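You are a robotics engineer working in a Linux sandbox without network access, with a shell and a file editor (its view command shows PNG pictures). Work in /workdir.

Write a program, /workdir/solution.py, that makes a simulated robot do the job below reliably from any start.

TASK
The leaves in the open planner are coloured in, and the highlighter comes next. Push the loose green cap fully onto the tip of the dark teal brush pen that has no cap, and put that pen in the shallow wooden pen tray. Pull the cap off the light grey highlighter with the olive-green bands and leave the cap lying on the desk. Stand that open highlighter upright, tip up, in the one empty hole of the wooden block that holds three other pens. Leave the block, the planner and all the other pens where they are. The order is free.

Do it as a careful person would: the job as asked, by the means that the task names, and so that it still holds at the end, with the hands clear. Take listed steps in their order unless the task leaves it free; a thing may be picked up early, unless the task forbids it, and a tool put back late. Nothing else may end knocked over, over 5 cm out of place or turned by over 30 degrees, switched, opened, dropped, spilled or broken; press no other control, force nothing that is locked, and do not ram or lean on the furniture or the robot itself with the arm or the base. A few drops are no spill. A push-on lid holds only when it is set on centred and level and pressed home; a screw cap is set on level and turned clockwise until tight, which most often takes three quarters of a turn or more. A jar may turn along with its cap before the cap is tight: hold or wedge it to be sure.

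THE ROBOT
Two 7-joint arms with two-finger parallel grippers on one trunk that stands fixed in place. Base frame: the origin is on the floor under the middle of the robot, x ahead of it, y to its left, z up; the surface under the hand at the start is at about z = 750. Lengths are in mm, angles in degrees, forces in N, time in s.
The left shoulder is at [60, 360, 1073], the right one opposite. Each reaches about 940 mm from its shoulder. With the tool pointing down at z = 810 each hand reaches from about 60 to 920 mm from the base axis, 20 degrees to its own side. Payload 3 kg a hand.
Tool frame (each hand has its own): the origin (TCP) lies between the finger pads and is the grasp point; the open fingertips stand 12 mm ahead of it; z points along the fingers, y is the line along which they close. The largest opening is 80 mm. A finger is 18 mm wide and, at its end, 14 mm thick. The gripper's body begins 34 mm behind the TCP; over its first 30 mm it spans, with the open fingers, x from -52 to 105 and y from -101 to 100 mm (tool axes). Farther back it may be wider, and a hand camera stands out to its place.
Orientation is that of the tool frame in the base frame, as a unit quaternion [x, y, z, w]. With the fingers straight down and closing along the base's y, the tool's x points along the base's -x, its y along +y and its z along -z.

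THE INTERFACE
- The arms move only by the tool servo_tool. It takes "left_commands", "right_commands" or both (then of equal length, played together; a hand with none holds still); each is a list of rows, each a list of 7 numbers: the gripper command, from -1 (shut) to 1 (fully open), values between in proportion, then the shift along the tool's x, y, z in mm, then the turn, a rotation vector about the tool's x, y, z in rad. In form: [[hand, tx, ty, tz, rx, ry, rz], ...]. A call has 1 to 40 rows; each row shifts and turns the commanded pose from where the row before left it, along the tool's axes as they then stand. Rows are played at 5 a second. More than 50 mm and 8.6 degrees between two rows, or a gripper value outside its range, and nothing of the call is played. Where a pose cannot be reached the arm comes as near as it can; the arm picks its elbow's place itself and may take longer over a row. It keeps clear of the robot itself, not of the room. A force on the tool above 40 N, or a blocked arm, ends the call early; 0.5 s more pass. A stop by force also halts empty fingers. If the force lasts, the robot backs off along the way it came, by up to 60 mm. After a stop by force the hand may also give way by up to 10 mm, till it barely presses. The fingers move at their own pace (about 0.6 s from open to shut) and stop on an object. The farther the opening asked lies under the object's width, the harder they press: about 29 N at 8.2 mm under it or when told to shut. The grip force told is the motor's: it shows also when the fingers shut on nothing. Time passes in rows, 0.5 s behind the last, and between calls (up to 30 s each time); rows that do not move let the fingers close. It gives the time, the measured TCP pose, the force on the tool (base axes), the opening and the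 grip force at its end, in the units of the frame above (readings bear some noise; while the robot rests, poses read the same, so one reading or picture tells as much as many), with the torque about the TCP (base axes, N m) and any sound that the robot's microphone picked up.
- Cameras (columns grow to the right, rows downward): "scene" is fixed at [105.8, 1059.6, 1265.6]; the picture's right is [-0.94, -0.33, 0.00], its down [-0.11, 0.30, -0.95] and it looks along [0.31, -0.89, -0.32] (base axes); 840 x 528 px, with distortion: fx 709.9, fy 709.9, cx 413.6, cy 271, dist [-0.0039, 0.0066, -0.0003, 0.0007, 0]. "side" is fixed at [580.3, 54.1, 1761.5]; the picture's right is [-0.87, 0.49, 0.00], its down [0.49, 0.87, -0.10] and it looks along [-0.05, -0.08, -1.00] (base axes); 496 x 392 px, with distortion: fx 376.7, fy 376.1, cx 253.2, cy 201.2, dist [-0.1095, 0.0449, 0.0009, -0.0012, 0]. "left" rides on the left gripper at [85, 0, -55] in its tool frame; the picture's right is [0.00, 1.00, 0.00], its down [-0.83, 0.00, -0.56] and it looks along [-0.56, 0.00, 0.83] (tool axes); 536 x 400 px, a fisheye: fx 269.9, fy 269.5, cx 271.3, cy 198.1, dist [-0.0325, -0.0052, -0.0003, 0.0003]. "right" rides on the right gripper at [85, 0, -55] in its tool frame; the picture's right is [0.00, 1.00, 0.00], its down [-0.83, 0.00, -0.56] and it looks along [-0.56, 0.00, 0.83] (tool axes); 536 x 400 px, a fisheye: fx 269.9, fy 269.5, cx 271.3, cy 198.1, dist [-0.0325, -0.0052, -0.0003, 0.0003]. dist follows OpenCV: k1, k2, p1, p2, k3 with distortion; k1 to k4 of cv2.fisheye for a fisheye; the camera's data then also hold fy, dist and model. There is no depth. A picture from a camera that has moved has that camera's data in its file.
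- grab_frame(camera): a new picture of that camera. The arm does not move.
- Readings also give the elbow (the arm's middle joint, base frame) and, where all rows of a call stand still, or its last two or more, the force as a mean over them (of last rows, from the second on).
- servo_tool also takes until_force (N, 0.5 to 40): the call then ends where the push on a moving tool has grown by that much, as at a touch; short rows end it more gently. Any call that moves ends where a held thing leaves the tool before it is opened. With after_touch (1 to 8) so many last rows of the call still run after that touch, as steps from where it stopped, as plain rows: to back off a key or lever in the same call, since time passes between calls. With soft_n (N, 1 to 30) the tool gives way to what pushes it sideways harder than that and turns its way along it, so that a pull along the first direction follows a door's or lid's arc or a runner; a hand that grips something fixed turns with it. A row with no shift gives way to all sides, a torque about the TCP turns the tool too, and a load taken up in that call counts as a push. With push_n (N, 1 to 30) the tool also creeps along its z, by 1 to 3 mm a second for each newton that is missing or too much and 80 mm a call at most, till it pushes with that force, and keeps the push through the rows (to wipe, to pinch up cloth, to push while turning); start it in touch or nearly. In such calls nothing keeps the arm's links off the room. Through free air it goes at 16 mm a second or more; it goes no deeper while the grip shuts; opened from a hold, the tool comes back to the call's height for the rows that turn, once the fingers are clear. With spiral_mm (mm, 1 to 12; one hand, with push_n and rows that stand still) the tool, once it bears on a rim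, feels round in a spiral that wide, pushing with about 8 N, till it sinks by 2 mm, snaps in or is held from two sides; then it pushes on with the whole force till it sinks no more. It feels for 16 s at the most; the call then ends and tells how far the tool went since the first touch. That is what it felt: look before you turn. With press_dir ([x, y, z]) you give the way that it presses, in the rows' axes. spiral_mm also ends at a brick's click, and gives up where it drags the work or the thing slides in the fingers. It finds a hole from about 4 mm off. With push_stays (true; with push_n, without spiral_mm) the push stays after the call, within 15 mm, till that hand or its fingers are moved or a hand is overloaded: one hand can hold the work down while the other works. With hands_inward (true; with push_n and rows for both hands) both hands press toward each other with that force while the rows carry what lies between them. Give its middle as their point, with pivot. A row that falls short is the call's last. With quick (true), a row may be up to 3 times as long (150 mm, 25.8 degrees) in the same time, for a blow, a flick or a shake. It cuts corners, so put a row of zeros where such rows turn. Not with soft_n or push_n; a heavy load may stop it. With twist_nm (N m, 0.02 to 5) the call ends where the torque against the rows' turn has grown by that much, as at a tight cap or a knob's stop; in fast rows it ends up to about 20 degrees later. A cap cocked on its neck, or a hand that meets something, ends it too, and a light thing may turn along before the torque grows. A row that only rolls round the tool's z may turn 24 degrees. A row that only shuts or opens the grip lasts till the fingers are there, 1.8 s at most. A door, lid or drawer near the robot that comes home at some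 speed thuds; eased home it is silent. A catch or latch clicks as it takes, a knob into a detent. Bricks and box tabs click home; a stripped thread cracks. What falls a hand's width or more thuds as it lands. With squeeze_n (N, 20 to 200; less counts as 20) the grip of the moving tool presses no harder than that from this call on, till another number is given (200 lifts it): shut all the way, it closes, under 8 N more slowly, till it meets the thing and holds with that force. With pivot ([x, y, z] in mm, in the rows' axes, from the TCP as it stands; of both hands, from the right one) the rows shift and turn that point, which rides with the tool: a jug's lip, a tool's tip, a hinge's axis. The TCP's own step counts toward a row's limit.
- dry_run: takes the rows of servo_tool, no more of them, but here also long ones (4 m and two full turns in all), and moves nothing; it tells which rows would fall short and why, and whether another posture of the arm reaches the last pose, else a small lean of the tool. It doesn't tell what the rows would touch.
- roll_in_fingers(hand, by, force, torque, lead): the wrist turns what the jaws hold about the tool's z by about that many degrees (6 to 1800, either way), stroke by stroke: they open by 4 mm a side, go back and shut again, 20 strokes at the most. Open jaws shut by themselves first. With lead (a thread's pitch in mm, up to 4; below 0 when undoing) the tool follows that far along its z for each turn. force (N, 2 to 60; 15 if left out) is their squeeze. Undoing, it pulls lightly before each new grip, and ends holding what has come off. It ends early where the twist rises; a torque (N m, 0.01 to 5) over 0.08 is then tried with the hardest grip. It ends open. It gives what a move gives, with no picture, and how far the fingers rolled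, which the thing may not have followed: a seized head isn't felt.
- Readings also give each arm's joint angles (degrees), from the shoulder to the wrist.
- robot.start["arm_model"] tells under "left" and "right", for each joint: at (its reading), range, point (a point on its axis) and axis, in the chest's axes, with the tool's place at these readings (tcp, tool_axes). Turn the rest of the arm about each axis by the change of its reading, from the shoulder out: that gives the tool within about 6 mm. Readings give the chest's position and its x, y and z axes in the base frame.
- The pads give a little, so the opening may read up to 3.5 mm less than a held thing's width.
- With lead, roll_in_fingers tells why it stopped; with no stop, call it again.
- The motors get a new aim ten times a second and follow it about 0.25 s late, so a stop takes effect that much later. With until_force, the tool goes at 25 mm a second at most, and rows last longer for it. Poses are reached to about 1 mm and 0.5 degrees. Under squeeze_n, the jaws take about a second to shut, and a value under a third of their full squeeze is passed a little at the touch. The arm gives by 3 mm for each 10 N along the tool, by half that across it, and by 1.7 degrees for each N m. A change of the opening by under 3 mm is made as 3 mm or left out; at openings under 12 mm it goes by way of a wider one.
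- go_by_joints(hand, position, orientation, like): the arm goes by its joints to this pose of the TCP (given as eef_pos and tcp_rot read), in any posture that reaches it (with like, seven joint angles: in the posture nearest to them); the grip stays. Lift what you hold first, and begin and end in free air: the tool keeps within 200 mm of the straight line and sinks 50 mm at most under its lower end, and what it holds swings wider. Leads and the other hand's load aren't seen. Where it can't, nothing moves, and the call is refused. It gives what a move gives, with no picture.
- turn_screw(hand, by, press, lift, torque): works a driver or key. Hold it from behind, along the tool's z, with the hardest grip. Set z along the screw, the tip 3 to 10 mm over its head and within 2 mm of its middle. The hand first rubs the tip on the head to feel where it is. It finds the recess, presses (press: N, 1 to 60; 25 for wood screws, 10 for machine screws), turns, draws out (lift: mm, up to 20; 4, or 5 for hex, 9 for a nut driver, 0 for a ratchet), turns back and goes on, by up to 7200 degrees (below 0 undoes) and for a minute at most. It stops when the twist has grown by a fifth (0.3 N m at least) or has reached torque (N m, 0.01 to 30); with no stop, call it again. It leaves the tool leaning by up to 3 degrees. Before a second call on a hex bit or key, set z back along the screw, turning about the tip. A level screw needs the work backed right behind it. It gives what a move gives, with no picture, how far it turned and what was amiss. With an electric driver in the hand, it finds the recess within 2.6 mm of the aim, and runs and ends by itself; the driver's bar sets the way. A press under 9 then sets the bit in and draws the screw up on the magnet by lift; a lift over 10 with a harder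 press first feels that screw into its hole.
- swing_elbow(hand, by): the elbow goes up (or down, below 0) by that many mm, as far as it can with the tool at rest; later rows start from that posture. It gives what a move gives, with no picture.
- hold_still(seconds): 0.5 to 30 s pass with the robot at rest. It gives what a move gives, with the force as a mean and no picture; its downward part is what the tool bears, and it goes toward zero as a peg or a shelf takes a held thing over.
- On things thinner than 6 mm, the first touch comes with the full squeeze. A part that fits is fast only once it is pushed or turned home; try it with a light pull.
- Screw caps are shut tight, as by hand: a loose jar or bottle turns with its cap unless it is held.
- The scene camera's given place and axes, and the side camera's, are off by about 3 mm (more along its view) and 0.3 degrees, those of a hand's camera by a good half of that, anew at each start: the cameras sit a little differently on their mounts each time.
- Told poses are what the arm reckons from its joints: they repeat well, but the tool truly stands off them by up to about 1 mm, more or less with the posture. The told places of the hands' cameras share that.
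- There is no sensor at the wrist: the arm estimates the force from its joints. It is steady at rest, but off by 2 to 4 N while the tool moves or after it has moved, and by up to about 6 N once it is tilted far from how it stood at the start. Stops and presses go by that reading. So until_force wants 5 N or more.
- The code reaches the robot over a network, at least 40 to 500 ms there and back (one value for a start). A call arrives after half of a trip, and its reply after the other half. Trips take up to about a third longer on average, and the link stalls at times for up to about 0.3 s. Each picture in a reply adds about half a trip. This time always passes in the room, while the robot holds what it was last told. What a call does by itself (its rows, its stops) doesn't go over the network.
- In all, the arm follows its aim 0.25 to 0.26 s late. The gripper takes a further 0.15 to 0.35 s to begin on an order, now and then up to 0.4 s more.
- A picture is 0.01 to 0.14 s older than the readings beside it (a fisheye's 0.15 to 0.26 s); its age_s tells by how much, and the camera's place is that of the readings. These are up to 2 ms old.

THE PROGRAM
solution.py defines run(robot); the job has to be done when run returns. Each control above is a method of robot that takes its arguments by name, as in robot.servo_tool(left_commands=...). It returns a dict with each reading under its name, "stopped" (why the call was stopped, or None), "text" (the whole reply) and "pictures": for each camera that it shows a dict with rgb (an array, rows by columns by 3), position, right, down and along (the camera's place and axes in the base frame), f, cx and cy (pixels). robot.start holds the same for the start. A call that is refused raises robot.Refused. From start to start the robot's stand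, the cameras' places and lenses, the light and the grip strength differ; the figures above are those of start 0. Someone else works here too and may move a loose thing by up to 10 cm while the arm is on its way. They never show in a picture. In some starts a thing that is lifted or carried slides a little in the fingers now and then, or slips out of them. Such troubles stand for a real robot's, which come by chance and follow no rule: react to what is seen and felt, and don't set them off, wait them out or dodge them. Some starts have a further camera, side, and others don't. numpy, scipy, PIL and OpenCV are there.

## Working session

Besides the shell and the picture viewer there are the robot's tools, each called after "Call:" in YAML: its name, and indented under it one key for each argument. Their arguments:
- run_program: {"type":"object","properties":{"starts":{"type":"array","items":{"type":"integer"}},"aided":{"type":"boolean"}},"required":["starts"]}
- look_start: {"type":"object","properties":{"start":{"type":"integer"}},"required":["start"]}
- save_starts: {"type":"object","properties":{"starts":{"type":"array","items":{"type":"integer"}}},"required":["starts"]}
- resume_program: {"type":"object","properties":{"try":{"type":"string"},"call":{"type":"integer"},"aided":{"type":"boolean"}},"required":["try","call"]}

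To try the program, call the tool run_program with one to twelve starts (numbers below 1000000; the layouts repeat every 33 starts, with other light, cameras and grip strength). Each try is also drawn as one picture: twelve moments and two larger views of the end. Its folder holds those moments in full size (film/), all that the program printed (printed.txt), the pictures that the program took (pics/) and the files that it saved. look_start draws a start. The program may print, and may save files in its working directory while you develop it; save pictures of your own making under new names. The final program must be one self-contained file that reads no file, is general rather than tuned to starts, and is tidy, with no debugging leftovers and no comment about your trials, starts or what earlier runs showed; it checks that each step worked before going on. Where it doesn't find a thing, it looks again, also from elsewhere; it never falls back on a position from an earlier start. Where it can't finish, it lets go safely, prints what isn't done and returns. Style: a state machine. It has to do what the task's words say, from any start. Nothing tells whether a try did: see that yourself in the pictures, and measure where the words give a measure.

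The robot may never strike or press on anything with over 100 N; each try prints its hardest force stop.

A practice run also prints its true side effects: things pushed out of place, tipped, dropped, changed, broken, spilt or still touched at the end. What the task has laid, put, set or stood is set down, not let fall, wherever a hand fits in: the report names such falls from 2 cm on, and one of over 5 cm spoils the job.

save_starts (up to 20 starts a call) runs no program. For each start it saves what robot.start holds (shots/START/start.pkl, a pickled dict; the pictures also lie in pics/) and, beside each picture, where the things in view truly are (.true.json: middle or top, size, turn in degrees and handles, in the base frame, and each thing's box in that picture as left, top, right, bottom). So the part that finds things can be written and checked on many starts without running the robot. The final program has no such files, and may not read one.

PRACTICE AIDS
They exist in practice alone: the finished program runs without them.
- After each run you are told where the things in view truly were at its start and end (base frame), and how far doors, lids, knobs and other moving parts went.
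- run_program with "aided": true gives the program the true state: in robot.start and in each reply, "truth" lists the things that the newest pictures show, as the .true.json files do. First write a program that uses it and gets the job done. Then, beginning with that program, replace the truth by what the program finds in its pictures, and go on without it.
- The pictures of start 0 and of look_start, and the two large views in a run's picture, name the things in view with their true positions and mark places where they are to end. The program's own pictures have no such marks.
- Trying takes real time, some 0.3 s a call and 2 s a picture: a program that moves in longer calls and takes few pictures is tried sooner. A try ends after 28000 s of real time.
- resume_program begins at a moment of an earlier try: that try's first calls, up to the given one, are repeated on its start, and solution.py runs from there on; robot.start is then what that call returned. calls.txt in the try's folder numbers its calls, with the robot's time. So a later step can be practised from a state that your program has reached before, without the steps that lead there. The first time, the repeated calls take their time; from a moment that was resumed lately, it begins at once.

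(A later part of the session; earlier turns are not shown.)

```bash
cd /workdir && sed -n 1,330p src/p3_job.py
```

```text
# ---------------------------------------------------------------- room to work in

WORKPLACE = np.array([640.0, -250.0, DESK])  # where the two hands, held level, meet with ease


def bare(view, points):
    return np.maximum(view.paint_at("wood", points), view.paint_at("pale", points)) > 0.4


class DeskMap:
    """Which patches round the workplace were bare when they were last seen."""

    grain, elbow_room = 3.0, 30.0

    def __init__(self):
        steps = np.arange(-300, 300, self.grain)
        self.cells = grid(WORKPLACE[0] + steps, WORKPLACE[1] + steps, DESK)
        self.bare = np.zeros(self.cells.shape[:2], np.uint8)

    def update(self, view):
        seen = view.sees(self.cells) & (np.linalg.norm(self.cells - view.camera.place, axis=-1) < 420)
        self.bare[seen] = bare(view, self.cells)[seen]

    def spot(self, length, cost, tray):
        """The middle and the direction of a bare strip that long, off the tray and where the cost is least."""
        free = np.pad(cv2.medianBlur(self.bare, 3)[1:-1, 1:-1], 1)
        if tray:
            free[(np.abs(tray.inner(self.cells)[..., :2]) < TRAY.half).all(axis=-1)] = 0
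        room = self.grain * cv2.distanceTransform(free, cv2.DIST_L2, 5)
        reach = int(length / 2 / self.grain)
        choices = []
        for heading in (180, 160, 140, 120, 100):
            end = np.rint(reach * level(heading)[1::-1]).astype(int)
            strip = cv2.line(np.zeros((2 * reach + 1,) * 2, np.uint8), reach - end, reach + end, 1)
            total = cost + 20 * np.maximum(self.elbow_room - cv2.erode(room, strip), 0)
            choices.append((total.min(), Pose(self.cells.reshape(-1, 3)[total.argmin()], attitude(heading))))
        return min(choices, key=lambda choice: choice[0])[1]


def free_lane(views, tray):
    """A line in the tray along the widest bare strip of its floor, as far askew as that allows: it is longer so."""
    half_x, half_y = TRAY.half - TRAY.wall
    across = np.arange(-half_y + 2, half_y, 2.0)
    cells = tray.outer(grid(np.linspace(-0.8, 0.8, 17) * half_x, across, TRAY.floor))
    seen = sum(view.sees(cells).sum(axis=0) for view in views)
    clear = sum((view.sees(cells) & bare(view, cells)).sum(axis=0) for view in views)
    taken = np.r_[-half_y, across[clear <= 0.5 * seen], half_y]
    widest = np.argmax(np.diff(taken))
    low, high = taken[widest:widest + 2]
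    return Pose((0, (low + high) / 2, TRAY.floor), attitude(np.clip((high - low - 48) / 3.3, 0, 16)))


def lies_in_tray(sighting, tray):
    """Whether both ends of a pen show between the tray's walls."""
    view, shape, pen = sighting.view, sighting.guess.shape, sighting.pose
    tray = sight(view, Guess(TRAY, tray, TRAY.slack)).pose
    ray = pen.place - view.camera.place
    pen = pen.shifted(ray * (tray.place[2] + TRAY.floor + shape.radii.max() - pen.place[2]) / ray[2])
    return (np.abs(tray.inner([pen.along(shape.rear), pen.along(shape.front)])[:, :2]) < TRAY.half - TRAY.wall).all()


def clears(tool, block):
    """Whether a hand can come to this pose along its fingers without meeting the block or its pens."""
    x, y, z = tool.inner(block.outer(BLOCK.solid())).T
    fingers = (np.abs(x) < 16) & (np.abs(y) < 45) & (z < 18)
    palm = (np.abs(x) < 44) & (np.abs(y) < 112) & (z < -22)
    camera = (x > -70) & (x < 120) & (np.abs(y) < np.where(z < -85, 65, 35)) & (z < -22)
    return not (fingers | palm | camera).any()


# ---------------------------------------------------------------- the job

# Which hand takes a thing, at which station, and between which stations the hold is fit for fine work.
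Hold = namedtuple("Hold", "side station least most")
HOLDS = {
    PEN: Hold("right", 34, 22, 40),
    CAPPED_PEN: Hold("right", 34, 15, 42),
    PEN_CAP: Hold("left", 5, -6, 16),
    CAPPED_MARKER: Hold("left", 18, 6, 32),
    MARKER: Hold("left", 18, 6, 42),
    MARKER_CAP: Hold("right", 0, -15, 15),
}
Grasp = namedtuple("Grasp", "station flip tilt lean")
HELD_SLACK = (3, 0.8, 1.5, 0, 3, 0.5)
END_ON = -33.0  # the slope at which a load points at the hand's camera
CAMERA_DIP = 15.0  # how far a hand may tilt toward its camera with the fingertips on the desk
# The scores that count for a thing in a hand, under a hand and in the hole, where glare and shade dull its paints.
HELD_ENOUGH, CLOSE_ENOUGH, HOLE_ENOUGH = 0.6, 0.5, 0.3
FACING = turn((180, 0, 0))  # from the axes of one level hand to those of the other
SKEW = 30.0  # hands that are this far from facing each other see with both cameras what one alone cannot
SKEWED = turn((180 + SKEW, 0, 0))

# A step's state, what it needs in the hands, whether it is fine work, and what it needs on the desk.
Step = namedtuple("Step", "aim state loads fine fixtures")
STEPS = (
    Step("set the green cap on the brush pen", "mate", (PEN, PEN_CAP), True, ()),
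    Step("push the green cap home", "press", (CAPPED_PEN,), True, ()),
    Step("lay the brush pen in the tray", "stow", (CAPPED_PEN,), False, (TRAY,)),
    Step("pull the cap off the highlighter", "uncap", (CAPPED_MARKER,), True, ()),
    Step("lay the highlighter's cap on the desk", "lay_cap", (MARKER_CAP,), False, ()),
    Step("stand the highlighter in the block", "stand", (MARKER,), True, (BLOCK,)),
    Step("take the hands clear", "withdraw", (), False, ()),
)
PATIENCE = 8  # troubles after which a step is given up

# Viewpoints of the left hand, which the right one mirrors: x, y, height over the desk and pitch.
VIEWPOINTS = (((540, 185, 250, 22), (720, 150, 220, 12)),
              ((450, 125, 220, 20), (600, 330, 230, 15), (740, 300, 200, 5), (660, 125, 210, 15)),
              ((450, 380, 240, 15), (560, 240, 240, 30), (730, 125, 200, -15), (700, 420, 210, 0)))


def held(shape, side, pose):
    return Guess(shape, pose, HELD_SLACK, side)


def lying(pose):
    """Where a thing would lie that fell from this pose."""
    return Pose((*pose.place[:2], DESK + Rod.rest), turn(azimuth_of(pose.axes[:, 0]) * UP))


def slope_of(load):
    """The angle by which the load's end on the camera's side points away from the palm."""
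    x, _, z = load.pose.axes[:, 0]
    return np.degrees(np.arctan(z / x))


def pivoted(load, slope):
    """The load turned between the pads to this slope."""
    pads = Pose((0, 0, 7))
    return load._replace(pose=pads * Pose(axes=turn((0, slope_of(load) - slope, 0))) * pads.inverse() * load.pose)


def is_handy(load, fine=True):
    hold, station = HOLDS[load.shape], load.pose.inner(np.zeros(3))[0]
    square = load.pose.axes[0, 0] > 0 and -10 < slope_of(load) < 8
    return load.hand == hold.side and (not fine or square and hold.least <= station <= hold.most)


def in_fingers(tool, pose):
    """The pose that a pen or a cap has in the tool frame once the pads have squared it up."""
    direction = unit(pose.axes[:, 0] @ tool.axes * [1, 0, 1])
    across = [0, np.sign(direction[0]), 0]
    return Pose(tool.inner(pose.place) * [1, 0, 1], np.transpose([direction, across, np.cross(direction, across)]))


def crowding(sighting, station):
    """The share of the ground under the fingers that other things take up, for a grasp at this station."""
    aside = sighting.guess.shape.radius(station) + np.linspace(4, 20, 9)
    feet = grid(station + np.linspace(-1, 1, 9) * (FINGER_HALF + 2), np.r_[-aside, aside], 0)
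    return sighting.view.paint_at("thing", sighting.pose.outer(feet)).mean()


def grasps(sighting, failed):
    """The ways to take a lying thing, the handiest first; those at stations that have failed come later."""
    shape = sighting.guess.shape
    hold = HOLDS[shape]
    stations = {0.3 * shape.rear: 5, 0.7 * shape.rear: 6, hold.least + 4: 1, hold.most - 4: 1, hold.station: 0}
    stations = {s: cost + 20 * crowding(sighting, s) + 4 * failed[shape, s] for s, cost in stations.items()}
    slants = [(tilt, 0) for tilt in (-CAMERA_DIP, -8, 0, 8, 18, 30)] + [(0, lean) for lean in (-9, -6, -3, 3, 6, 9)]
    ways = [Grasp(station, flip, *slant) for station, flip, slant in product(stations, (0, 180), slants)]
    return sorted(ways, key=lambda way: stations[way.station] + way.flip / 45 + abs(way.tilt) / 6 + way.lean ** 2 / 16)


def grasp_tool(shape, pose, way):
    """The tool's pose for taking a lying thing, with the fingertips on the ground beside it."""
    direction = pose.axes[:, 0]
    along = attitude(azimuth_of(direction), np.degrees(np.arcsin(direction[2])))
    axes = along @ turn((0, 0, way.flip)) @ turn((way.lean, way.tilt, 0))
    corner = np.abs(along[:, 2] @ axes) @ (FINGER_HALF, 19, FINGERTIP)
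    return Pose(pose.along(way.station) + (shape.radius(way.station) - corner) * along[:, 2], axes)


class Job:
    """The state machine: each state does one thing, checks it and gives the next state."""

    def __init__(self, robot):
        self.rig, self.desk = Rig(robot), DeskMap()
        # The things that are in no hand, each with its pose, or None while that is not known.
        self.places = dict.fromkeys((PEN, PEN_CAP, CAPPED_MARKER, TRAY, BLOCK))
        self.first_views, self.surveys = [], 0
        self.step, self.done, self.too_far = None, set(), set()
        self.troubles, self.misses, self.bad_grasps = Counter(), Counter(), Counter()

    def run(self):
        state = self.choose
        while state:
            try:
                state = state()
            except Trouble as trouble:
                print(f"Trouble while trying to {self.step.aim}: {trouble}")
                self.troubles[self.step.state] += 1
                state = self.recover if self.is_open(STEPS[-1]) else None
        for step in STEPS:
            if step.state not in self.done:
                print("Not done:", step.aim)

    # ---- what to do next

    def is_open(self, step):
        there = [*self.places, *(load.shape for load in self.rig.loads.values() if load)]
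        return (step.state not in self.done and self.troubles[step.state] < PATIENCE
                and all(shape in there for shape in step.loads))

    def choose(self):
        steps = [step for step in STEPS if self.is_open(step)]
        if not steps:
            return None
        step = self.step = steps[0]
        for side, load in self.rig.loads.items():
            if load and (not any(load.shape in later.loads for later in steps)
                         or load.shape in step.loads and not is_handy(load, step.fine)):
                return partial(self.put_down, side)
        for shape in step.fixtures + tuple(sorted(step.loads, key=lambda s: self.taker(s) == HOLDS[s].side)):
            if shape in self.places and not self.places[shape]:
                return partial(self.survey, shape)
            if shape in self.places and shape in step.loads:
                side = self.taker(shape)
                return partial(self.put_down, side) if self.rig.loads[side] else partial(self.fetch, shape, side)
        return getattr(self, step.state)

    def taker(self, shape):
        """The hand that is to pick a thing up: the usual one, unless it lies too far from that."""
        usual, pose = HOLDS[shape].side, self.places.get(shape)
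        far = bool(pose) and span(usual, pose.place) > max(FULL_SPAN, span(other(usual), pose.place))
        return other(usual) if far != (shape in self.too_far) else usual

    def complete(self):
        self.done.add(self.step.state)
        return self.choose

    def recover(self):
        """Note what has fallen, open the empty hands and take both out of the way."""
        rig = self.rig
        self.places.update({shape: lying(pose) for shape, pose in rig.dropped.items()})
        rig.dropped.clear()
        for side in SIDES:
            if not rig.loads[side] and rig.grips[side] == SHUT:
                rig.release(side)
        rig.part()
        return self.choose

    # ---- finding things

    def best_sighting(self, views, shape):
        """The best sighting of a thing on the desk, at its known place or anywhere else; None if there is none."""
        enough = shape.enough - 0.03 * min(self.misses[shape], 3)
        found = [(s.score * s.share, s) for view in views for s in scan(view, shape)]
        found = [(merit, s) for merit, s in found if merit > enough and not self.is_other(s)]
        if self.places[shape]:
            known = [sight(view, Guess(shape, self.places[shape], shape.slack)) for view in views]
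            found += [(s.score + 0.02, s) for s in known if s.score > enough - 0.08 and s.share > 0.4]
        return max(found, key=lambda pair: pair[0], default=(0, None))[1]

    def is_other(self, sighting):
        """What the job has made is not to be mistaken for a look-alike that lay there from the start."""
        guess = sighting.guess._replace(pose=sighting.pose)
        return guess.shape in (CAPPED_PEN, MARKER, MARKER_CAP) and any(
            s.share > 0.5 and s.score > sighting.score - 0.2 for s in (sight(view, guess) for view in self.first_views))

    def find(self, view, shape):
        sighting = self.best_sighting([view], shape)
        self.places[shape] = sighting and sighting.pose
        if not sighting:
            self.misses[shape] += 1
            raise Trouble(f"the {shape.name} is not where it was")
        return sighting

    def overlook(self, side, point, heading):
        """A picture from above a point, the wrist as near that heading as it turns with ease."""
        easy = easy_heading(side, point)
        heading = easy + np.clip(wrap(heading - easy), -150, 150)
        pose = Pose(point - 20 * level(heading), attitude(heading, 12))
        self.rig.travel({side: raised(side, pose)})
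        view = self.rig.look(side)
        self.desk.update(view)
        return view

    def survey(self, wanted):
        """Look the desk over for all that is missing, each time from other viewpoints."""
        rig, views = self.rig, []
        for x, y, height, pitch in VIEWPOINTS[self.surveys % len(VIEWPOINTS)]:
            rig.travel({side: Pose((x, np.copysign(y, SHOULDERS[side][1]), DESK + height), attitude(180, pitch))
                        for side in SIDES})
            views += [rig.look(side) for side in SIDES]
        self.surveys += 1
        self.first_views = self.first_views or views
        for view in views:
            self.desk.update(view)
        for shape in [shape for shape, pose in self.places.items() if not pose]:
            sighting = self.best_sighting(views, shape)
            self.places[shape] = sighting and sighting.pose
            self.misses[shape] += not sighting
        if not self.places[wanted]:
            raise Trouble(f"the {wanted.name} is nowhere to be seen")
        return self.choose

    def spot(self, length=0.0, sides=()):
        """Bare desk near the workplace: for these hands to reach down to or, with none named, for both held level."""
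        cells, block = self.desk.cells, self.places[BLOCK]
        excess = [span(side, cells) - EASY_SPAN for side in sides]
        if block:  # the wrist of a level hand stands far out behind it
            excess.append((220 if sides else 420) - np.linalg.norm(cells - block.place, axis=-1))
        cost = np.linalg.norm(cells - WORKPLACE, axis=-1) + 20 * np.maximum(excess, 0).sum(axis=0)
        return self.desk.spot(length, cost, self.places[TRAY])

    def sight_load(self, view, load):
        """A sighting of a held thing, which may have slid in the fingers; None if it does not show."""
        loose = load._replace(slack=load.slack * np.array([4, 1, 1, 1, 2, 1]))
        for guesses in ([load], [pivoted(loose, slope) for slope in (-15, 0, 15)]):
            found = [sight(view, guess) for guess in guesses]
            found = [s for s in found if s.score > HELD_ENOUGH and s.share > 0.1]
            if found:
                return max(found, key=lambda s: s.score)
        return None

    def inspect(self, side):
        """Measure with a hand's own camera how it holds its load; one that does not show has sagged end on to it."""
        load = self.rig.loads[side]
        sighting = self.sight_load(self.rig.look(side), load)
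        self.rig.loads[side] = load._replace(pose=fuse([sighting])[load.shape]) if sighting else pivoted(load, END_ON)

    def check_hold(self, side):
        if not is_handy(self.rig.loads[side]):
            raise Trouble(f"the {self.rig.loads[side].shape.name} has slid in the fingers")

    # ---- taking and laying

    def fetch(self, shape, side):
```

```bash
cd /workdir && sed -n 330,620p src/p3_job.py; cat dev/hook.py; cat dev/build.sh; cat dev/log.sh; cat dev/sum.py; cat dev/t0.py; cat dev/patch.py
```

```text
    def fetch(self, shape, side):
        rig, pose, block = self.rig, self.places[shape], self.places[BLOCK]
        rig.grips[side] = WIDE
        sighting = self.find(self.overlook(side, pose.place, azimuth_of(pose.axes[:, 0])), shape)
        pose = sighting.pose
        for way in grasps(sighting, self.bad_grasps):
            tool = grasp_tool(shape, pose, way)
            if (not block or clears(tool, block)) and rig.reaches(side, tool):
                break
        else:
            self.too_far ^= {shape}
            raise Trouble(f"the {shape.name} is out of the {side} hand's reach")

        rig.move({side: rig.route(side, backed(tool, 60))}, stride=25)
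        rig.grips[side] = 2 * shape.radii.max() + 13
        for distance in (28, 13):
            sighting = sight(rig.look(side), Guess(shape, pose, (4, 3, 8, 0, 4, 3)))
            if sighting.score < CLOSE_ENOUGH:
                raise Trouble(f"the {shape.name} does not show under the hand")
            pose = self.places[shape] = sighting.pose
            tool = grasp_tool(shape, pose, way)
            rig.move({side: [backed(tool, distance)]}, stride=10)

        grounded = rig.touch(side, backed(tool, -7))
        in_hand = in_fingers(backed(tool, 1) if grounded else rig.pose(side), pose)
        rig.jaws(side, SHUT)
        if not -4 < rig.opening(side) - 2 * shape.radius(way.station) < 3.5:
            self.bad_grasps[shape, way.station] += 1
            raise Trouble(f"the fingers did not close on the {shape.name} alone")
        del self.places[shape]
        self.too_far.discard(shape)
        rig.loads[side] = held(shape, side, in_hand)
        rig.move({side: [backed(rig.pose(side), 45)]}, stride=12)
        self.inspect(side)
        return self.choose

    def tool_to_lay(self, side, ground):
        """The tool's pose for laying its load along a line on the ground, whichever way round is easier."""
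        load = self.rig.loads[side]
        self.rig.loads[side] = pivoted(load, max(slope_of(load), -CAMERA_DIP))  # the ground straightens the rest
        middle = Pose((-(load.shape.rear + load.shape.front) / 2, 0, -load.shape.radii.max()))
        tools = [self.rig.tool_for(side, ground * Pose(axes=turn((0, 0, flip))) * middle) for flip in (0, 180)]
        return min(tools, key=lambda tool: abs(steering(side, tool)[0] - easy_heading(side, tool.place)))

    def lay(self, side, ground):
        """Lower the load till it or the fingers meet the ground, let go, and see where it lies."""
        rig, shape = self.rig, self.rig.loads[side].shape
        tool = self.tool_to_lay(side, ground)
        rig.move({side: [tool.shifted(14 * UP)]}, stride=15)
        if not rig.touch(side, tool.shifted(-8 * UP)):
            raise Trouble(f"the {shape.name} met no ground")
        pose = self.places[shape] = rig.load_pose(side)
        rig.shift(side, 2 * UP)
        rig.release(side)
        rig.move({side: [backed(rig.pose(side), 40)]}, stride=15)
        rig.grips[side] = WIDE
        return self.find(self.overlook(side, pose.place, steering(side, tool)[0]), shape)

    def lay_on_desk(self, side):
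        rig, shape = self.rig, self.rig.loads[side].shape
        sides = {side, HOLDS[shape].side}
        self.overlook(side, self.spot(sides=sides).place + (0, 60 * OUTWARD[side], 0), 180)
        self.inspect(side)
        ground = self.spot(shape.front - shape.rear, sides)
        rig.travel({side: self.tool_to_lay(side, ground).shifted(80 * UP)})
        return self.lay(side, ground)

    def put_down(self, side):
        """Lay a load on the bare desk, to be taken again in a better hold or left there."""
        self.troubles[self.step.state] += 1
        self.lay_on_desk(side)
        return self.choose

    # ---- the brush pen

    def plant(self):
        """Stand the held brush pen on its rear end, so that the desk takes the push on the cap."""
        rig = self.rig
        upright = Pose(self.spot().place - PEN.rear * UP, attitude(INWARD["right"] - SKEW, 90))
        rig.travel({"right": rig.tool_for("right", upright.shifted(30 * UP)), "left": resting("left", True)})
        self.inspect("right")
        self.check_hold("right")
        rig.move({"right": [rig.tool_for("right", upright.shifted(10 * UP))]}, stride=10)
        if not rig.touch("right", rig.tool_for("right", upright.shifted(-10 * UP))):
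            raise Trouble("the brush pen did not meet the desk")
        load, gap = rig.loads["right"], rig.load_pose("right").along(PEN.rear)[2] - DESK
        rig.loads["right"] = load._replace(pose=load.pose * Pose((-gap, 0, 0)))

    def cap_tool(self, depth, back=0.0, aside=0.0):
        """The left tool's pose with the pen's tip that deep in the cap, and the cap that far off the pen's axis."""
        cap = self.rig.load_pose("right") * Pose(axes=SKEWED) * Pose((PEN.front - PEN_CAP.rear - depth, aside, -back))
        return self.rig.tool_for("left", cap)

    def cap_depth(self):
        return PEN.front - self.rig.load_pose("right").inner(self.rig.load_pose("left").along(PEN_CAP.rear))[0]

    def mate(self):
        rig = self.rig
        self.plant()
        rig.move({"left": rig.route("left", self.cap_tool(-10, 130))})
        loads, sightings = dict(rig.loads), []
        loads["right"] = loads["right"]._replace(slack=(0.8, *HELD_SLACK[1:]))
        for stops in (((38, 60, 16), (38, 32, 16)), ((-8, 32, 16), (-8, 0, 0))):
            rig.move({"left": [self.cap_tool(*stop) for stop in stops]}, stride=12)
            views = [rig.look(side) for side in SIDES]
            found = [self.sight_load(view, loads[side]) for view in views for side in SIDES]
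            if not all(found[2:]):
                self.inspect("left")
                raise Trouble("the cap and the pen's tip do not show")
            sightings += filter(None, found)
            poses = fuse(sightings)
            rig.loads.update({side: load._replace(pose=poses[load.shape]) for side, load in loads.items()})
            self.check_hold("left")

        for offset in ((0, 0), (2, 0), (-2, 0), (0, 2), (0, -2)):
            rig.move({"left": [self.cap_tool(-4, *offset)]}, stride=4)
            for depth in (7, 42):
                if rig.touch("left", self.cap_tool(depth, *offset), force=6, stride=1.5):
                    break
            if self.cap_depth() > 19:
                rig.release("left")
                rig.loads["right"] = held(CAPPED_PEN, "right", rig.loads["right"].pose)
                rig.shift("left", 45 * UP)
                return self.complete()
            rig.move({"left": [self.cap_tool(-4, *offset)]}, stride=5)
        raise Trouble("the cap does not go onto the pen")

    def press(self):
        """Push on the cap's end with the side of the shut fingers till it snaps home."""
        rig = self.rig
        if rig.load_pose("right").along(PEN.rear)[2] > DESK + 10:
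            self.plant()
        top = rig.load_pose("right") * Pose(axes=SKEWED) * Pose((CAPPED_PEN.front + FINGER_HALF, 0, -1))
        if np.linalg.norm(rig.pose("left").place - top.place) > 60:
            rig.move({"left": rig.route("left", top.shifted(30 * UP))})
        rig.jaws("left", SHUT)
        rig.move({"left": [top.shifted(12 * UP)]}, stride=8)
        rig.sounds, firm = "", False
        if rig.touch("left", top.shifted(-5 * UP)):
            for force in (20, 28):
                firm = rig.touch("left", rig.pose("left").shifted(-28 * UP), force)
                if "snap" in rig.sounds:
                    break
        rig.move({"left": [top.shifted(30 * UP)]}, stride=10)
        rig.make_way("left", [top])

        view, load = rig.look("right"), rig.loads["right"]
        capped, uncapped = (sight(view, load._replace(shape=shape)) for shape in (CAPPED_PEN, PEN))
        if uncapped.score > capped.score:
            rig.loads["right"] = load._replace(shape=PEN)
            self.places[PEN_CAP] = None
            self.done.discard("mate")
            raise Trouble("the cap has come off the pen")
        if not ("snap" in rig.sounds or firm):
            raise Trouble("the cap has not gone home")
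        return self.complete()

    def stow(self):
        rig, tray = self.rig, self.places[TRAY]
        far = self.find(self.overlook("right", tray.place, 180), TRAY)
        tray = far.pose
        lane = free_lane([far.view, *self.first_views], tray)
        rig.travel({"right": self.tool_to_lay("right", tray * lane).shifted(80 * UP)})

        view, load = rig.look("right"), rig.loads["right"]
        near, in_hand = sight(view, Guess(TRAY, tray, TRAY.slack)), self.sight_load(view, load)
        if not in_hand or slope_of(load._replace(pose=in_hand.pose)) < -CAMERA_DIP:
            return partial(self.put_down, "right")
        poses = fuse([far, near, in_hand])
        tray = self.places[TRAY] = poses[TRAY]
        rig.loads["right"] = load._replace(pose=poses[CAPPED_PEN])
        if not lies_in_tray(self.lay("right", tray * lane), tray):
            raise Trouble("the brush pen does not lie inside the tray")
        return self.complete()

    # ---- the highlighter

    def uncap(self):
        """Hold the highlighter upright with one hand and pull its cap straight up with the other."""
        rig = self.rig
        upright = Pose(self.spot().place + 108 * UP, attitude(INWARD["left"], 90))
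        at_cap = Pose((MARKER_CAP_SEAT, 0, 5), FACING)
        rig.grips["right"] = 32
        rig.travel({"left": resting("left", True), "right": backed(upright * at_cap, 140)})
        self.inspect("left")
        self.check_hold("left")
        rig.move({"left": rig.route("left", rig.tool_for("left", upright))})
        rig.move({"right": [backed(upright * at_cap, 50)]})
        load = rig.loads["left"]
        sightings = [self.sight_load(rig.look(side), load) for side in SIDES]
        if not any(sightings):
            raise Trouble("the highlighter does not show in the hand")
        load = rig.loads["left"] = load._replace(pose=fuse(list(filter(None, sightings)))[CAPPED_MARKER])
        self.check_hold("left")

        marker = rig.load_pose("left")
        rig.move({"right": [marker * at_cap]}, stride=12)
        rig.jaws("right", SHUT)
        if not 8 < rig.opening("right") < 17:
            raise Trouble("the fingers did not close on the highlighter's cap")
        in_right = in_fingers(rig.pose("right"), marker)
        rig.sounds = ""
        try:
            rig.shift("right", 14 * marker.axes[:, 0], stride=1.5)
            rig.shift("right", 30 * marker.axes[:, 0], stride=8)
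        finally:
            self.sort_out(load, in_right)
        if "uncap" not in self.done:
            raise Trouble("the cap is still on the highlighter")
        return self.choose

    def sort_out(self, load, in_right):
        """After the pull: tell by the sound, the jaws and a picture what each hand has now."""
        rig = self.rig
        in_left, in_grip = bool(rig.loads["left"]), rig.opening("right") > 4
        seen = load if in_left else held(CAPPED_MARKER, "right", in_right)
        view = rig.look(seen.hand)
        still_capped = sight(view, seen).score > max(sight(view, seen._replace(shape=MARKER)).score, HELD_ENOUGH)
        if still_capped and "pop" not in rig.sounds:
            if not in_left:
                rig.dropped.clear()
                rig.loads["right"] = seen
            return
        self.done.add("uncap")
        if in_left:
            rig.loads["left"] = load._replace(shape=MARKER)
        else:
            rig.dropped[MARKER] = rig.dropped.pop(CAPPED_MARKER)
        cap = in_right * Pose((MARKER_CAP_SEAT, 0, 0))
        if in_grip:
            rig.loads["right"] = held(MARKER_CAP, "right", cap)
        else:
            rig.dropped[MARKER_CAP] = rig.pose("right") * cap

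    def lay_cap(self):
        if abs(self.lay_on_desk("right").pose.place[2] - DESK - 6) > 15:
            raise Trouble("the highlighter's cap does not lie on the desk")
        return self.complete()

    def marker_tool(self, depth):
        """The left tool's pose with the highlighter's rear end that deep in the block's empty hole."""
        marker = Pose(BLOCK.hole - (depth + MARKER.rear) * UP, attitude(180, 90))
        return self.rig.tool_for("left", self.places[BLOCK] * marker)

    def stand(self):
        """Lower the highlighter into the empty hole while the right hand's camera watches from the side."""
        rig = self.rig
        watch = Pose(BLOCK.hole - 125 * level(-65) + 165 * UP, attitude(115, -30))
        rig.travel({"left": self.places[BLOCK] * Pose((120, -120, 260), attitude(180, 90))})
        rig.move({"right": rig.route("right", self.places[BLOCK] * watch)})
        sightings = [self.find(rig.look("right"), BLOCK)]
        rig.move({"right": [self.places[BLOCK] * watch]})
        self.inspect("left")
        self.check_hold("left")
        load = rig.loads["left"]
        for depth in (-45, -7):
            rig.move({"left": rig.route("left", self.marker_tool(depth))[-2 if depth < -7 else -1:]}, stride=20)
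            views = [rig.look(side) for side in SIDES]
            block = sight(views[1], Guess(BLOCK, self.places[BLOCK], BLOCK.slack))
            found = [self.sight_load(view, load) for view in views]
            if block.score < BLOCK.enough - 0.2 or not any(found):
                raise Trouble("the highlighter and the hole do not show")
            sightings += filter(None, [block, *found])
            poses = fuse(sightings)
            self.places[BLOCK], rig.loads["left"] = poses[BLOCK], load._replace(pose=poses[MARKER])
            self.check_hold("left")

        rig.move({"left": [self.marker_tool(-5)]}, stride=4)
        if not rig.touch("left", self.marker_tool(6)):
            rig.touch("left", self.marker_tool(BLOCK.depth + 5), stride=1.5)
        marker = rig.load_pose("left")
        if marker.along(MARKER.rear)[2] > DESK + BLOCK.top - BLOCK.depth + 10:
            rig.move({"left": [self.marker_tool(-20)]}, stride=8)
            raise Trouble("the highlighter does not go into the hole")
        rig.release("left")
        rig.move({"left": [backed(rig.pose("left"), 60)]}, stride=15)
        if sight(rig.look("right"), Guess(MARKER.beyond(-6), marker, (3, 3, 3, 0, 3, 3))).score < HOLE_ENOUGH:
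            self.places[MARKER] = None
            raise Trouble("the highlighter does not show in the hole")
        return self.complete()

    def withdraw(self):
        self.rig.part()
        return self.complete()


def run(robot):
    Job(robot).run()


# ======================= development hook (not part of the final program)
import pickle as _pk, traceback as _tb, time as _tm
np.set_printoptions(precision=1, suppress=True, linewidth=200)
_N = [0]; _T = {}; _R = [None]; _CALLS = [0]
def _t():
    return "%5.1f c%d" % (_R[0].reading.get("time_s", 0), _CALLS[0])
def _pp(p):
    return "%s az%.0f el%.0f" % (p.place, azimuth_of(p.axes[:, 0]), np.degrees(np.arcsin(np.clip(p.axes[2, 0], -1, 1))))
_call0 = Rig._call
def _call(self, control, **kw):
    _CALLS[0] += 1
    r = _call0(self, control, **kw)
    t = r.get("truth") or []
    _T["now"] = t["things"] if isinstance(t, dict) else t
    for l in r["text"].splitlines():
        if l.startswith("heard"): print("      ", l)
    if r.get("stopped") and "as much as was asked" not in r["stopped"]: print("      ", _t(), "STOP", r["stopped"][:230], [r[s + "_force"] for s in SIDES if s + "_commands" in kw])
    if "fall short" in r["text"]: print("       DRY", r["text"][:110])
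    for l in r["text"].splitlines():
        if "out of reach" in l: print("       SHORT", l[:250])
    if r.get("pictures") and "camera" in kw:
        _N[0] += 1
        pic = r["pictures"][kw["camera"]]
        _pk.dump(dict(pic=pic, cam=kw["camera"], truth=_T["now"], loads={s: l and (l.shape.name, l.pose.place, l.pose.axes) for s, l in self.loads.items()},
                      state={k: v for k, v in self.reading.items() if k not in ("pictures", "truth")}), open("v%02d.pkl" % _N[0], "wb"))
    return r
Rig._call = _call
_look0 = Rig.look
def _look(self, side):
    v = _look0(self, side); v.n = _N[0]; v.truth = {t["name"]: t for t in _T["now"]}
    return v
Rig.look = _look
_NAMES = {"brush pen": "sage brush pen", "capped brush pen": "sage brush pen", "green cap": "sage pen cap", "highlighter": "olive highlighter",
          "open highlighter": "olive highlighter", "highlighter's cap": "olive highlighter cap"}
_sight0, _scan0, _fuse0, _quiet = sight, scan, fuse, [0]
def _show(s, tag):
    placed = carrier(s.view, s.guess) * s.pose
    t = s.view.truth.get(_NAMES.get(s.guess.shape.name))
    print("    %s v%02d%s %-17s %.2f/%.1f %s%s" % (tag, s.view.n, s.view.side[0], s.guess.shape.name + ("*" if s.guess.hand else ""), s.score, s.share, _pp(s.pose),
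          " err%s" % (placed.place - t["centre"]) if t else ""))
def sight(view, guess, search=True):
    _quiet[0] += 1; s = _sight0(view, guess, search); _quiet[0] -= 1
    if not _quiet[0]: _show(s, "see ")
    return s
def scan(view, shape, count=3):
    _quiet[0] += 1; found = _scan0(view, shape, count); _quiet[0] -= 1
    for s in found[:2]:
        if s.score * s.share > shape.enough - 0.1: _show(s, "scan")
    return found
def fuse(sightings, cameras_err=True):
    out = _fuse0(sightings, cameras_err)
    if not _quiet[0]:
        for shape, pose in out.items():
            s = [s for s in sightings if s.guess.shape is shape][-1]; t = s.view.truth.get(_NAMES.get(shape.name))
            print("    fuse", shape.name, _pp(pose), " err%s" % ((carrier(s.view, s.guess) * pose).place - t["centre"]) if t else "")
    return out
_touch0, _jaws0, _move0 = Rig.touch, Rig.jaws, Rig.move
def _touch(self, side, goal, force=5.0, stride=1.0):
    r = _touch0(self, side, goal, force, stride); print("   ", _t(), "touch", side, r, "at", self.pose(side).place, "off", self.pose(side).place - goal.place); return r
def _jaws(self, side, opening):
    _jaws0(self, side, opening); print("   ", _t(), "jaws", side, round(opening), self.opening(side), self.reading[side + "_finger_force"])
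def _move(self, paths, stride=35.0):
    _move0(self, paths, stride)
    for side, path in paths.items():
        e = self.pose(side).place - path[-1].place; a = np.degrees(Rotation.from_matrix(self.pose(side).axes.T @ path[-1].axes).magnitude())
        if np.linalg.norm(e) > 2.5 or a > 1.2: print("   ", _t(), "MOVE ERR", side, path[-1].place, e, round(a, 1), self.reading[side + "_joint angles"])
Rig.touch, Rig.jaws, Rig.move = _touch, _jaws, _move
def _wrap(name):
    f = getattr(Job, name)
    def g(self, *a):
        print(_t(), name.upper(), *[getattr(x, "name", x) for x in a]); return f(self, *a)
    setattr(Job, name, g)
for _n in "recover survey fetch put_down mate press stow uncap lay_cap stand withdraw".split(): _wrap(_n)
_other0 = Job.is_other
def _other(self, s):
    _quiet[0] += 1; r = _other0(self, s); _quiet[0] -= 1
    if r: print("    (look-alike)", s.pose.place)
    return r
Job.is_other = _other
_spot0 = Job.spot
def _spot(self, length=0.0, sides=()):
    p = _spot0(self, length, sides); print("    spot", length, _pp(p)); return p
Job.spot = _spot
def run(robot):
    job = Job(robot); _R[0] = job.rig
    try: job.run()
    except Exception: print(_tb.format_exc())
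    print(" " * 2200)
    print("END", _t(), dict(job.troubles), sorted(job.done))
#!/bin/bash
cd /workdir; cat src/p0_head.py src/p1_vision.py src/p2_rig.py src/p3_job.py > solution.py
[ "$1" = final ] || cat dev/hook.py $2 >> solution.py
python3 -m pyflakes solution.py 2>/dev/null; python3 -c "import ast;ast.parse(open('solution.py').read())"; wc -l solution.py
#!/bin/bash
cut -c1-${2:-170} /workdir/runs/$1/printed.txt | grep -v '^ *$'
import sys,re,glob
for d in sorted(glob.glob('/workdir/runs/%s_start*'%sys.argv[1]),key=lambda d:int(d.split('start')[1])):
    L=open(d+'/printed.txt').read().splitlines(); print('==',d.split('/')[-1],L[-1][:60] if L else '')
    for l in L:
        if re.search('Trouble|STOP|SHORT|thud|Not done|Traceback|Error|PUT_DOWN|look-alike',l): print('   ',l.strip()[:150])
    m=[l for l in L if 'MOVE ERR' in l]; print('    moveerr',len(m),'dry',sum('DRY' in l for l in L),'touches',sum(' touch ' in l for l in L),'hole',[l.split()[4] for l in L if 'open highlighter  ' in l])
import sys,pickle,glob,time,json,os
src=''.join(open(f'/workdir/src/{p}.py').read() for p in('p0_head','p1_vision','p2_rig','p3_job') if os.path.exists(f'/workdir/src/{p}.py'))
exec(compile(src,'src','exec'))
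np.set_printoptions(precision=2,suppress=True,linewidth=170)
def load(f):
    d=pickle.load(open(f if f[0]=='/' else f'/workdir/runs/{f}.pkl','rb')); t=d.get('truth') or []
    if isinstance(t,dict): t=t['things']
    st=d['state']; hands={s:Hand(Pose(st[s+'_eef_pos'],Rotation.from_quat(st[s+'_tcp_rot']).as_matrix()),st[s+'_opening'],None) for s in SIDES}
    side=d.get('cam') or min(SIDES,key=lambda s:np.linalg.norm(hands[s].pose.place-d['pic']['position']))
    p=d['pic']; cam=Pose(hands[side].pose.outer([85,0,-55]),np.transpose([p[k] for k in('right','down','along')]))
    v=View(side,p,cam,hands); v.T={x['name']:x for x in t}; v.raw=p['rgb']; v.name=f
    return v
def shot(k,side):
    d=pickle.load(open(f'/workdir/shots/{k}/start.pkl','rb')); t=json.load(open(f'/workdir/shots/{k}/pics/000_{side}.true.json'))
    pickle.dump(dict(state=d,pic=d['pictures'][side],cam=side,truth=t),open('/tmp/x%d.pkl'%os.getpid(),'wb')); v=load('/tmp/x%d.pkl'%os.getpid()); v.name=f'{k}/{side}'; return v
def draw(v,sights,sc=3,pad=14,box=None,text=''):
    P=np.vstack([s.edges.pixels for s in sights if len(s.edges.pixels)] or [np.array([[200,200.],[300,300]])])
    x0,y0=np.maximum(P.min(0)-pad,0).astype(int); x1,y1=(P.max(0)+pad).astype(int)
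    if box: x0,y0,x1,y1=box
    im=cv2.resize(np.ascontiguousarray(v.raw[y0:y1,x0:x1,::-1]),None,fx=sc,fy=sc,interpolation=cv2.INTER_CUBIC)
    im=(255*(im/255.)**0.75).astype(np.uint8)
    for s in sights:
        Q=v.project((carrier(v,s.guess)*s.pose).outer(s.edges.points))
        for q,p in zip(Q,s.edges.pixels):
            cv2.circle(im,tuple(int(k) for k in (p-[x0,y0]+.5)*sc),1,(0,255,255),-1)
            cv2.circle(im,tuple(int(k) for k in (q-[x0,y0]+.5)*sc),1,(0,0,255),-1)
    cv2.putText(im,text,(2,12),0,0.4,(255,0,255),1)
    return im
def tile(ims,name,W=1700):
    rows=[[]];w=0
    for i in ims:
        if w+i.shape[1]>W and rows[-1]: rows.append([]);w=0
        rows[-1].append(i);w+=i.shape[1]+2
    R=[]
    for r in rows:
        H=max(i.shape[0] for i in r); x=np.hstack([np.pad(i,((0,H-i.shape[0]+2),(0,2),(0,0))) for i in r]); R.append(x)
    W=max(r.shape[1] for r in R); cv2.imwrite(f'/workdir/view/{name}.png',np.vstack([np.pad(r,((0,0),(0,W-r.shape[1]),(0,0))) for r in R]))
LIE=(5,5,5,0,4,5); HELD=(5,0.8,3,0,5,0.5)
def cases(k):
    r=f'011_start{k}/'
    out=[]
    def lying(f,shape,name,az,sl=0):
        v=load(r+f)
        if name in v.T: out.append((v,Guess(shape,Pose(v.T[name]['centre'],attitude(az,sl)),LIE)))
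    def held(f,*items):
        v=load(r+f)
        for shape,hand,x,z in items: out.append((v,Guess(shape,Pose((x,0,z)),HELD,hand)))
    for f in('pen_far','pen_near','ovR'): lying(f,PEN,'sage brush pen',106,8)
    for f in('cap_far','cap_near'): lying(f,PEN_CAP,'sage pen cap',61)
    for f in('hl_far','hl_near'): lying(f,CAPPED_MARKER,'olive highlighter',180)
    lying('lay1',MARKER_CAP,'olive highlighter cap',180)
    lying('tray3',CAPPED_PEN,'sage brush pen',180)
    P=(PEN,'right',-35,6);C=(PEN_CAP,'left',-5,8);M=(CAPPED_MARKER,'left',-18,6);O=(MARKER,'left',-18,6)
    held('pen_held',P);held('cap_held',C);held('hl_held',M)
    for f in('j0L','j0R','j1R','j2R','j2L'): held(f,P,C)
    held('j5R',(CAPPED_PEN,'right',-35,6));held('tray2',(CAPPED_PEN,'right',-35,6))
    held('u0L',M);held('u0R',M);held('b0L',O);held('b2L',O);held('b2R',O);held('lay0',(MARKER_CAP,'right',0,4))
    return out
SHAPES={s.name:s for s in(PEN,PEN_CAP,MARKER,MARKER_CAP,CAPPED_PEN,CAPPED_MARKER)}
def V(run,n):
    f=f'/workdir/runs/{run}/v{n:02d}.pkl'; v=load(f); L=pickle.load(open(f,'rb'))['loads']; v.n=n
    for side,l in L.items():
        if l: v.hands[side]=v.hands[side]._replace(load=held(SHAPES[l[0]],side,Pose(l[1],l[2])))
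    return v
def groups_of(s):
    g,_=visible_probes(s.view,s.guess,s.pose); P=carrier(s.view,s.guess)*s.pose
    return ' '.join(f"{p.paint[:3]}{'+' if p.weight>0 else '-'}{s.view.paint_at(p.paint,P.outer(p.points)[None]).mean():.2f}" for p in g)
def tone_of(v):
    logs=np.log(v.rgb+4); tone=np.dstack([-np.diff(logs,axis=2),logs.mean(axis=2)]); glare=v.rgb[...,0]>247
    desk=(np.abs(tone[...,:2]-DESK_TINT)<(0.17,0.25)).all(axis=2)&(tone[...,2]>4)&~glare
    return (tone-(np.median(tone[desk],axis=0)-np.r_[DESK_TINT,0])).astype(np.float32)
def tones(s,st=None):
    g=s.guess; v=s.view; P=carrier(v,g)*s.pose
    st=np.array([(a+b)/2 for a,b,_ in g.shape.paints]) if st is None else st
    t=sample(tone_of(v),v.project(P.outer(g.shape._surface(P.inner(v.camera.place),st,(0,))))[None])[0]
    return ' '.join(f'({x[0]:.2f},{x[1]:.2f},{x[2]:.1f})' for x in t)
def raw(v): return np.ascontiguousarray(v.raw[:,:,::-1])
def patch(p):
    s=[open('/workdir/'+p).read()]
    def rep(a,b):
        assert s[0].count(a)==1,(s[0].count(a),a); s[0]=s[0].replace(a,b); open('/workdir/'+p,'w').write(s[0])
    return rep
def between(p,a,b):
    s=open('/workdir/'+p).read(); i=s.index(a); return s[i:s.index(b,i)]
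```

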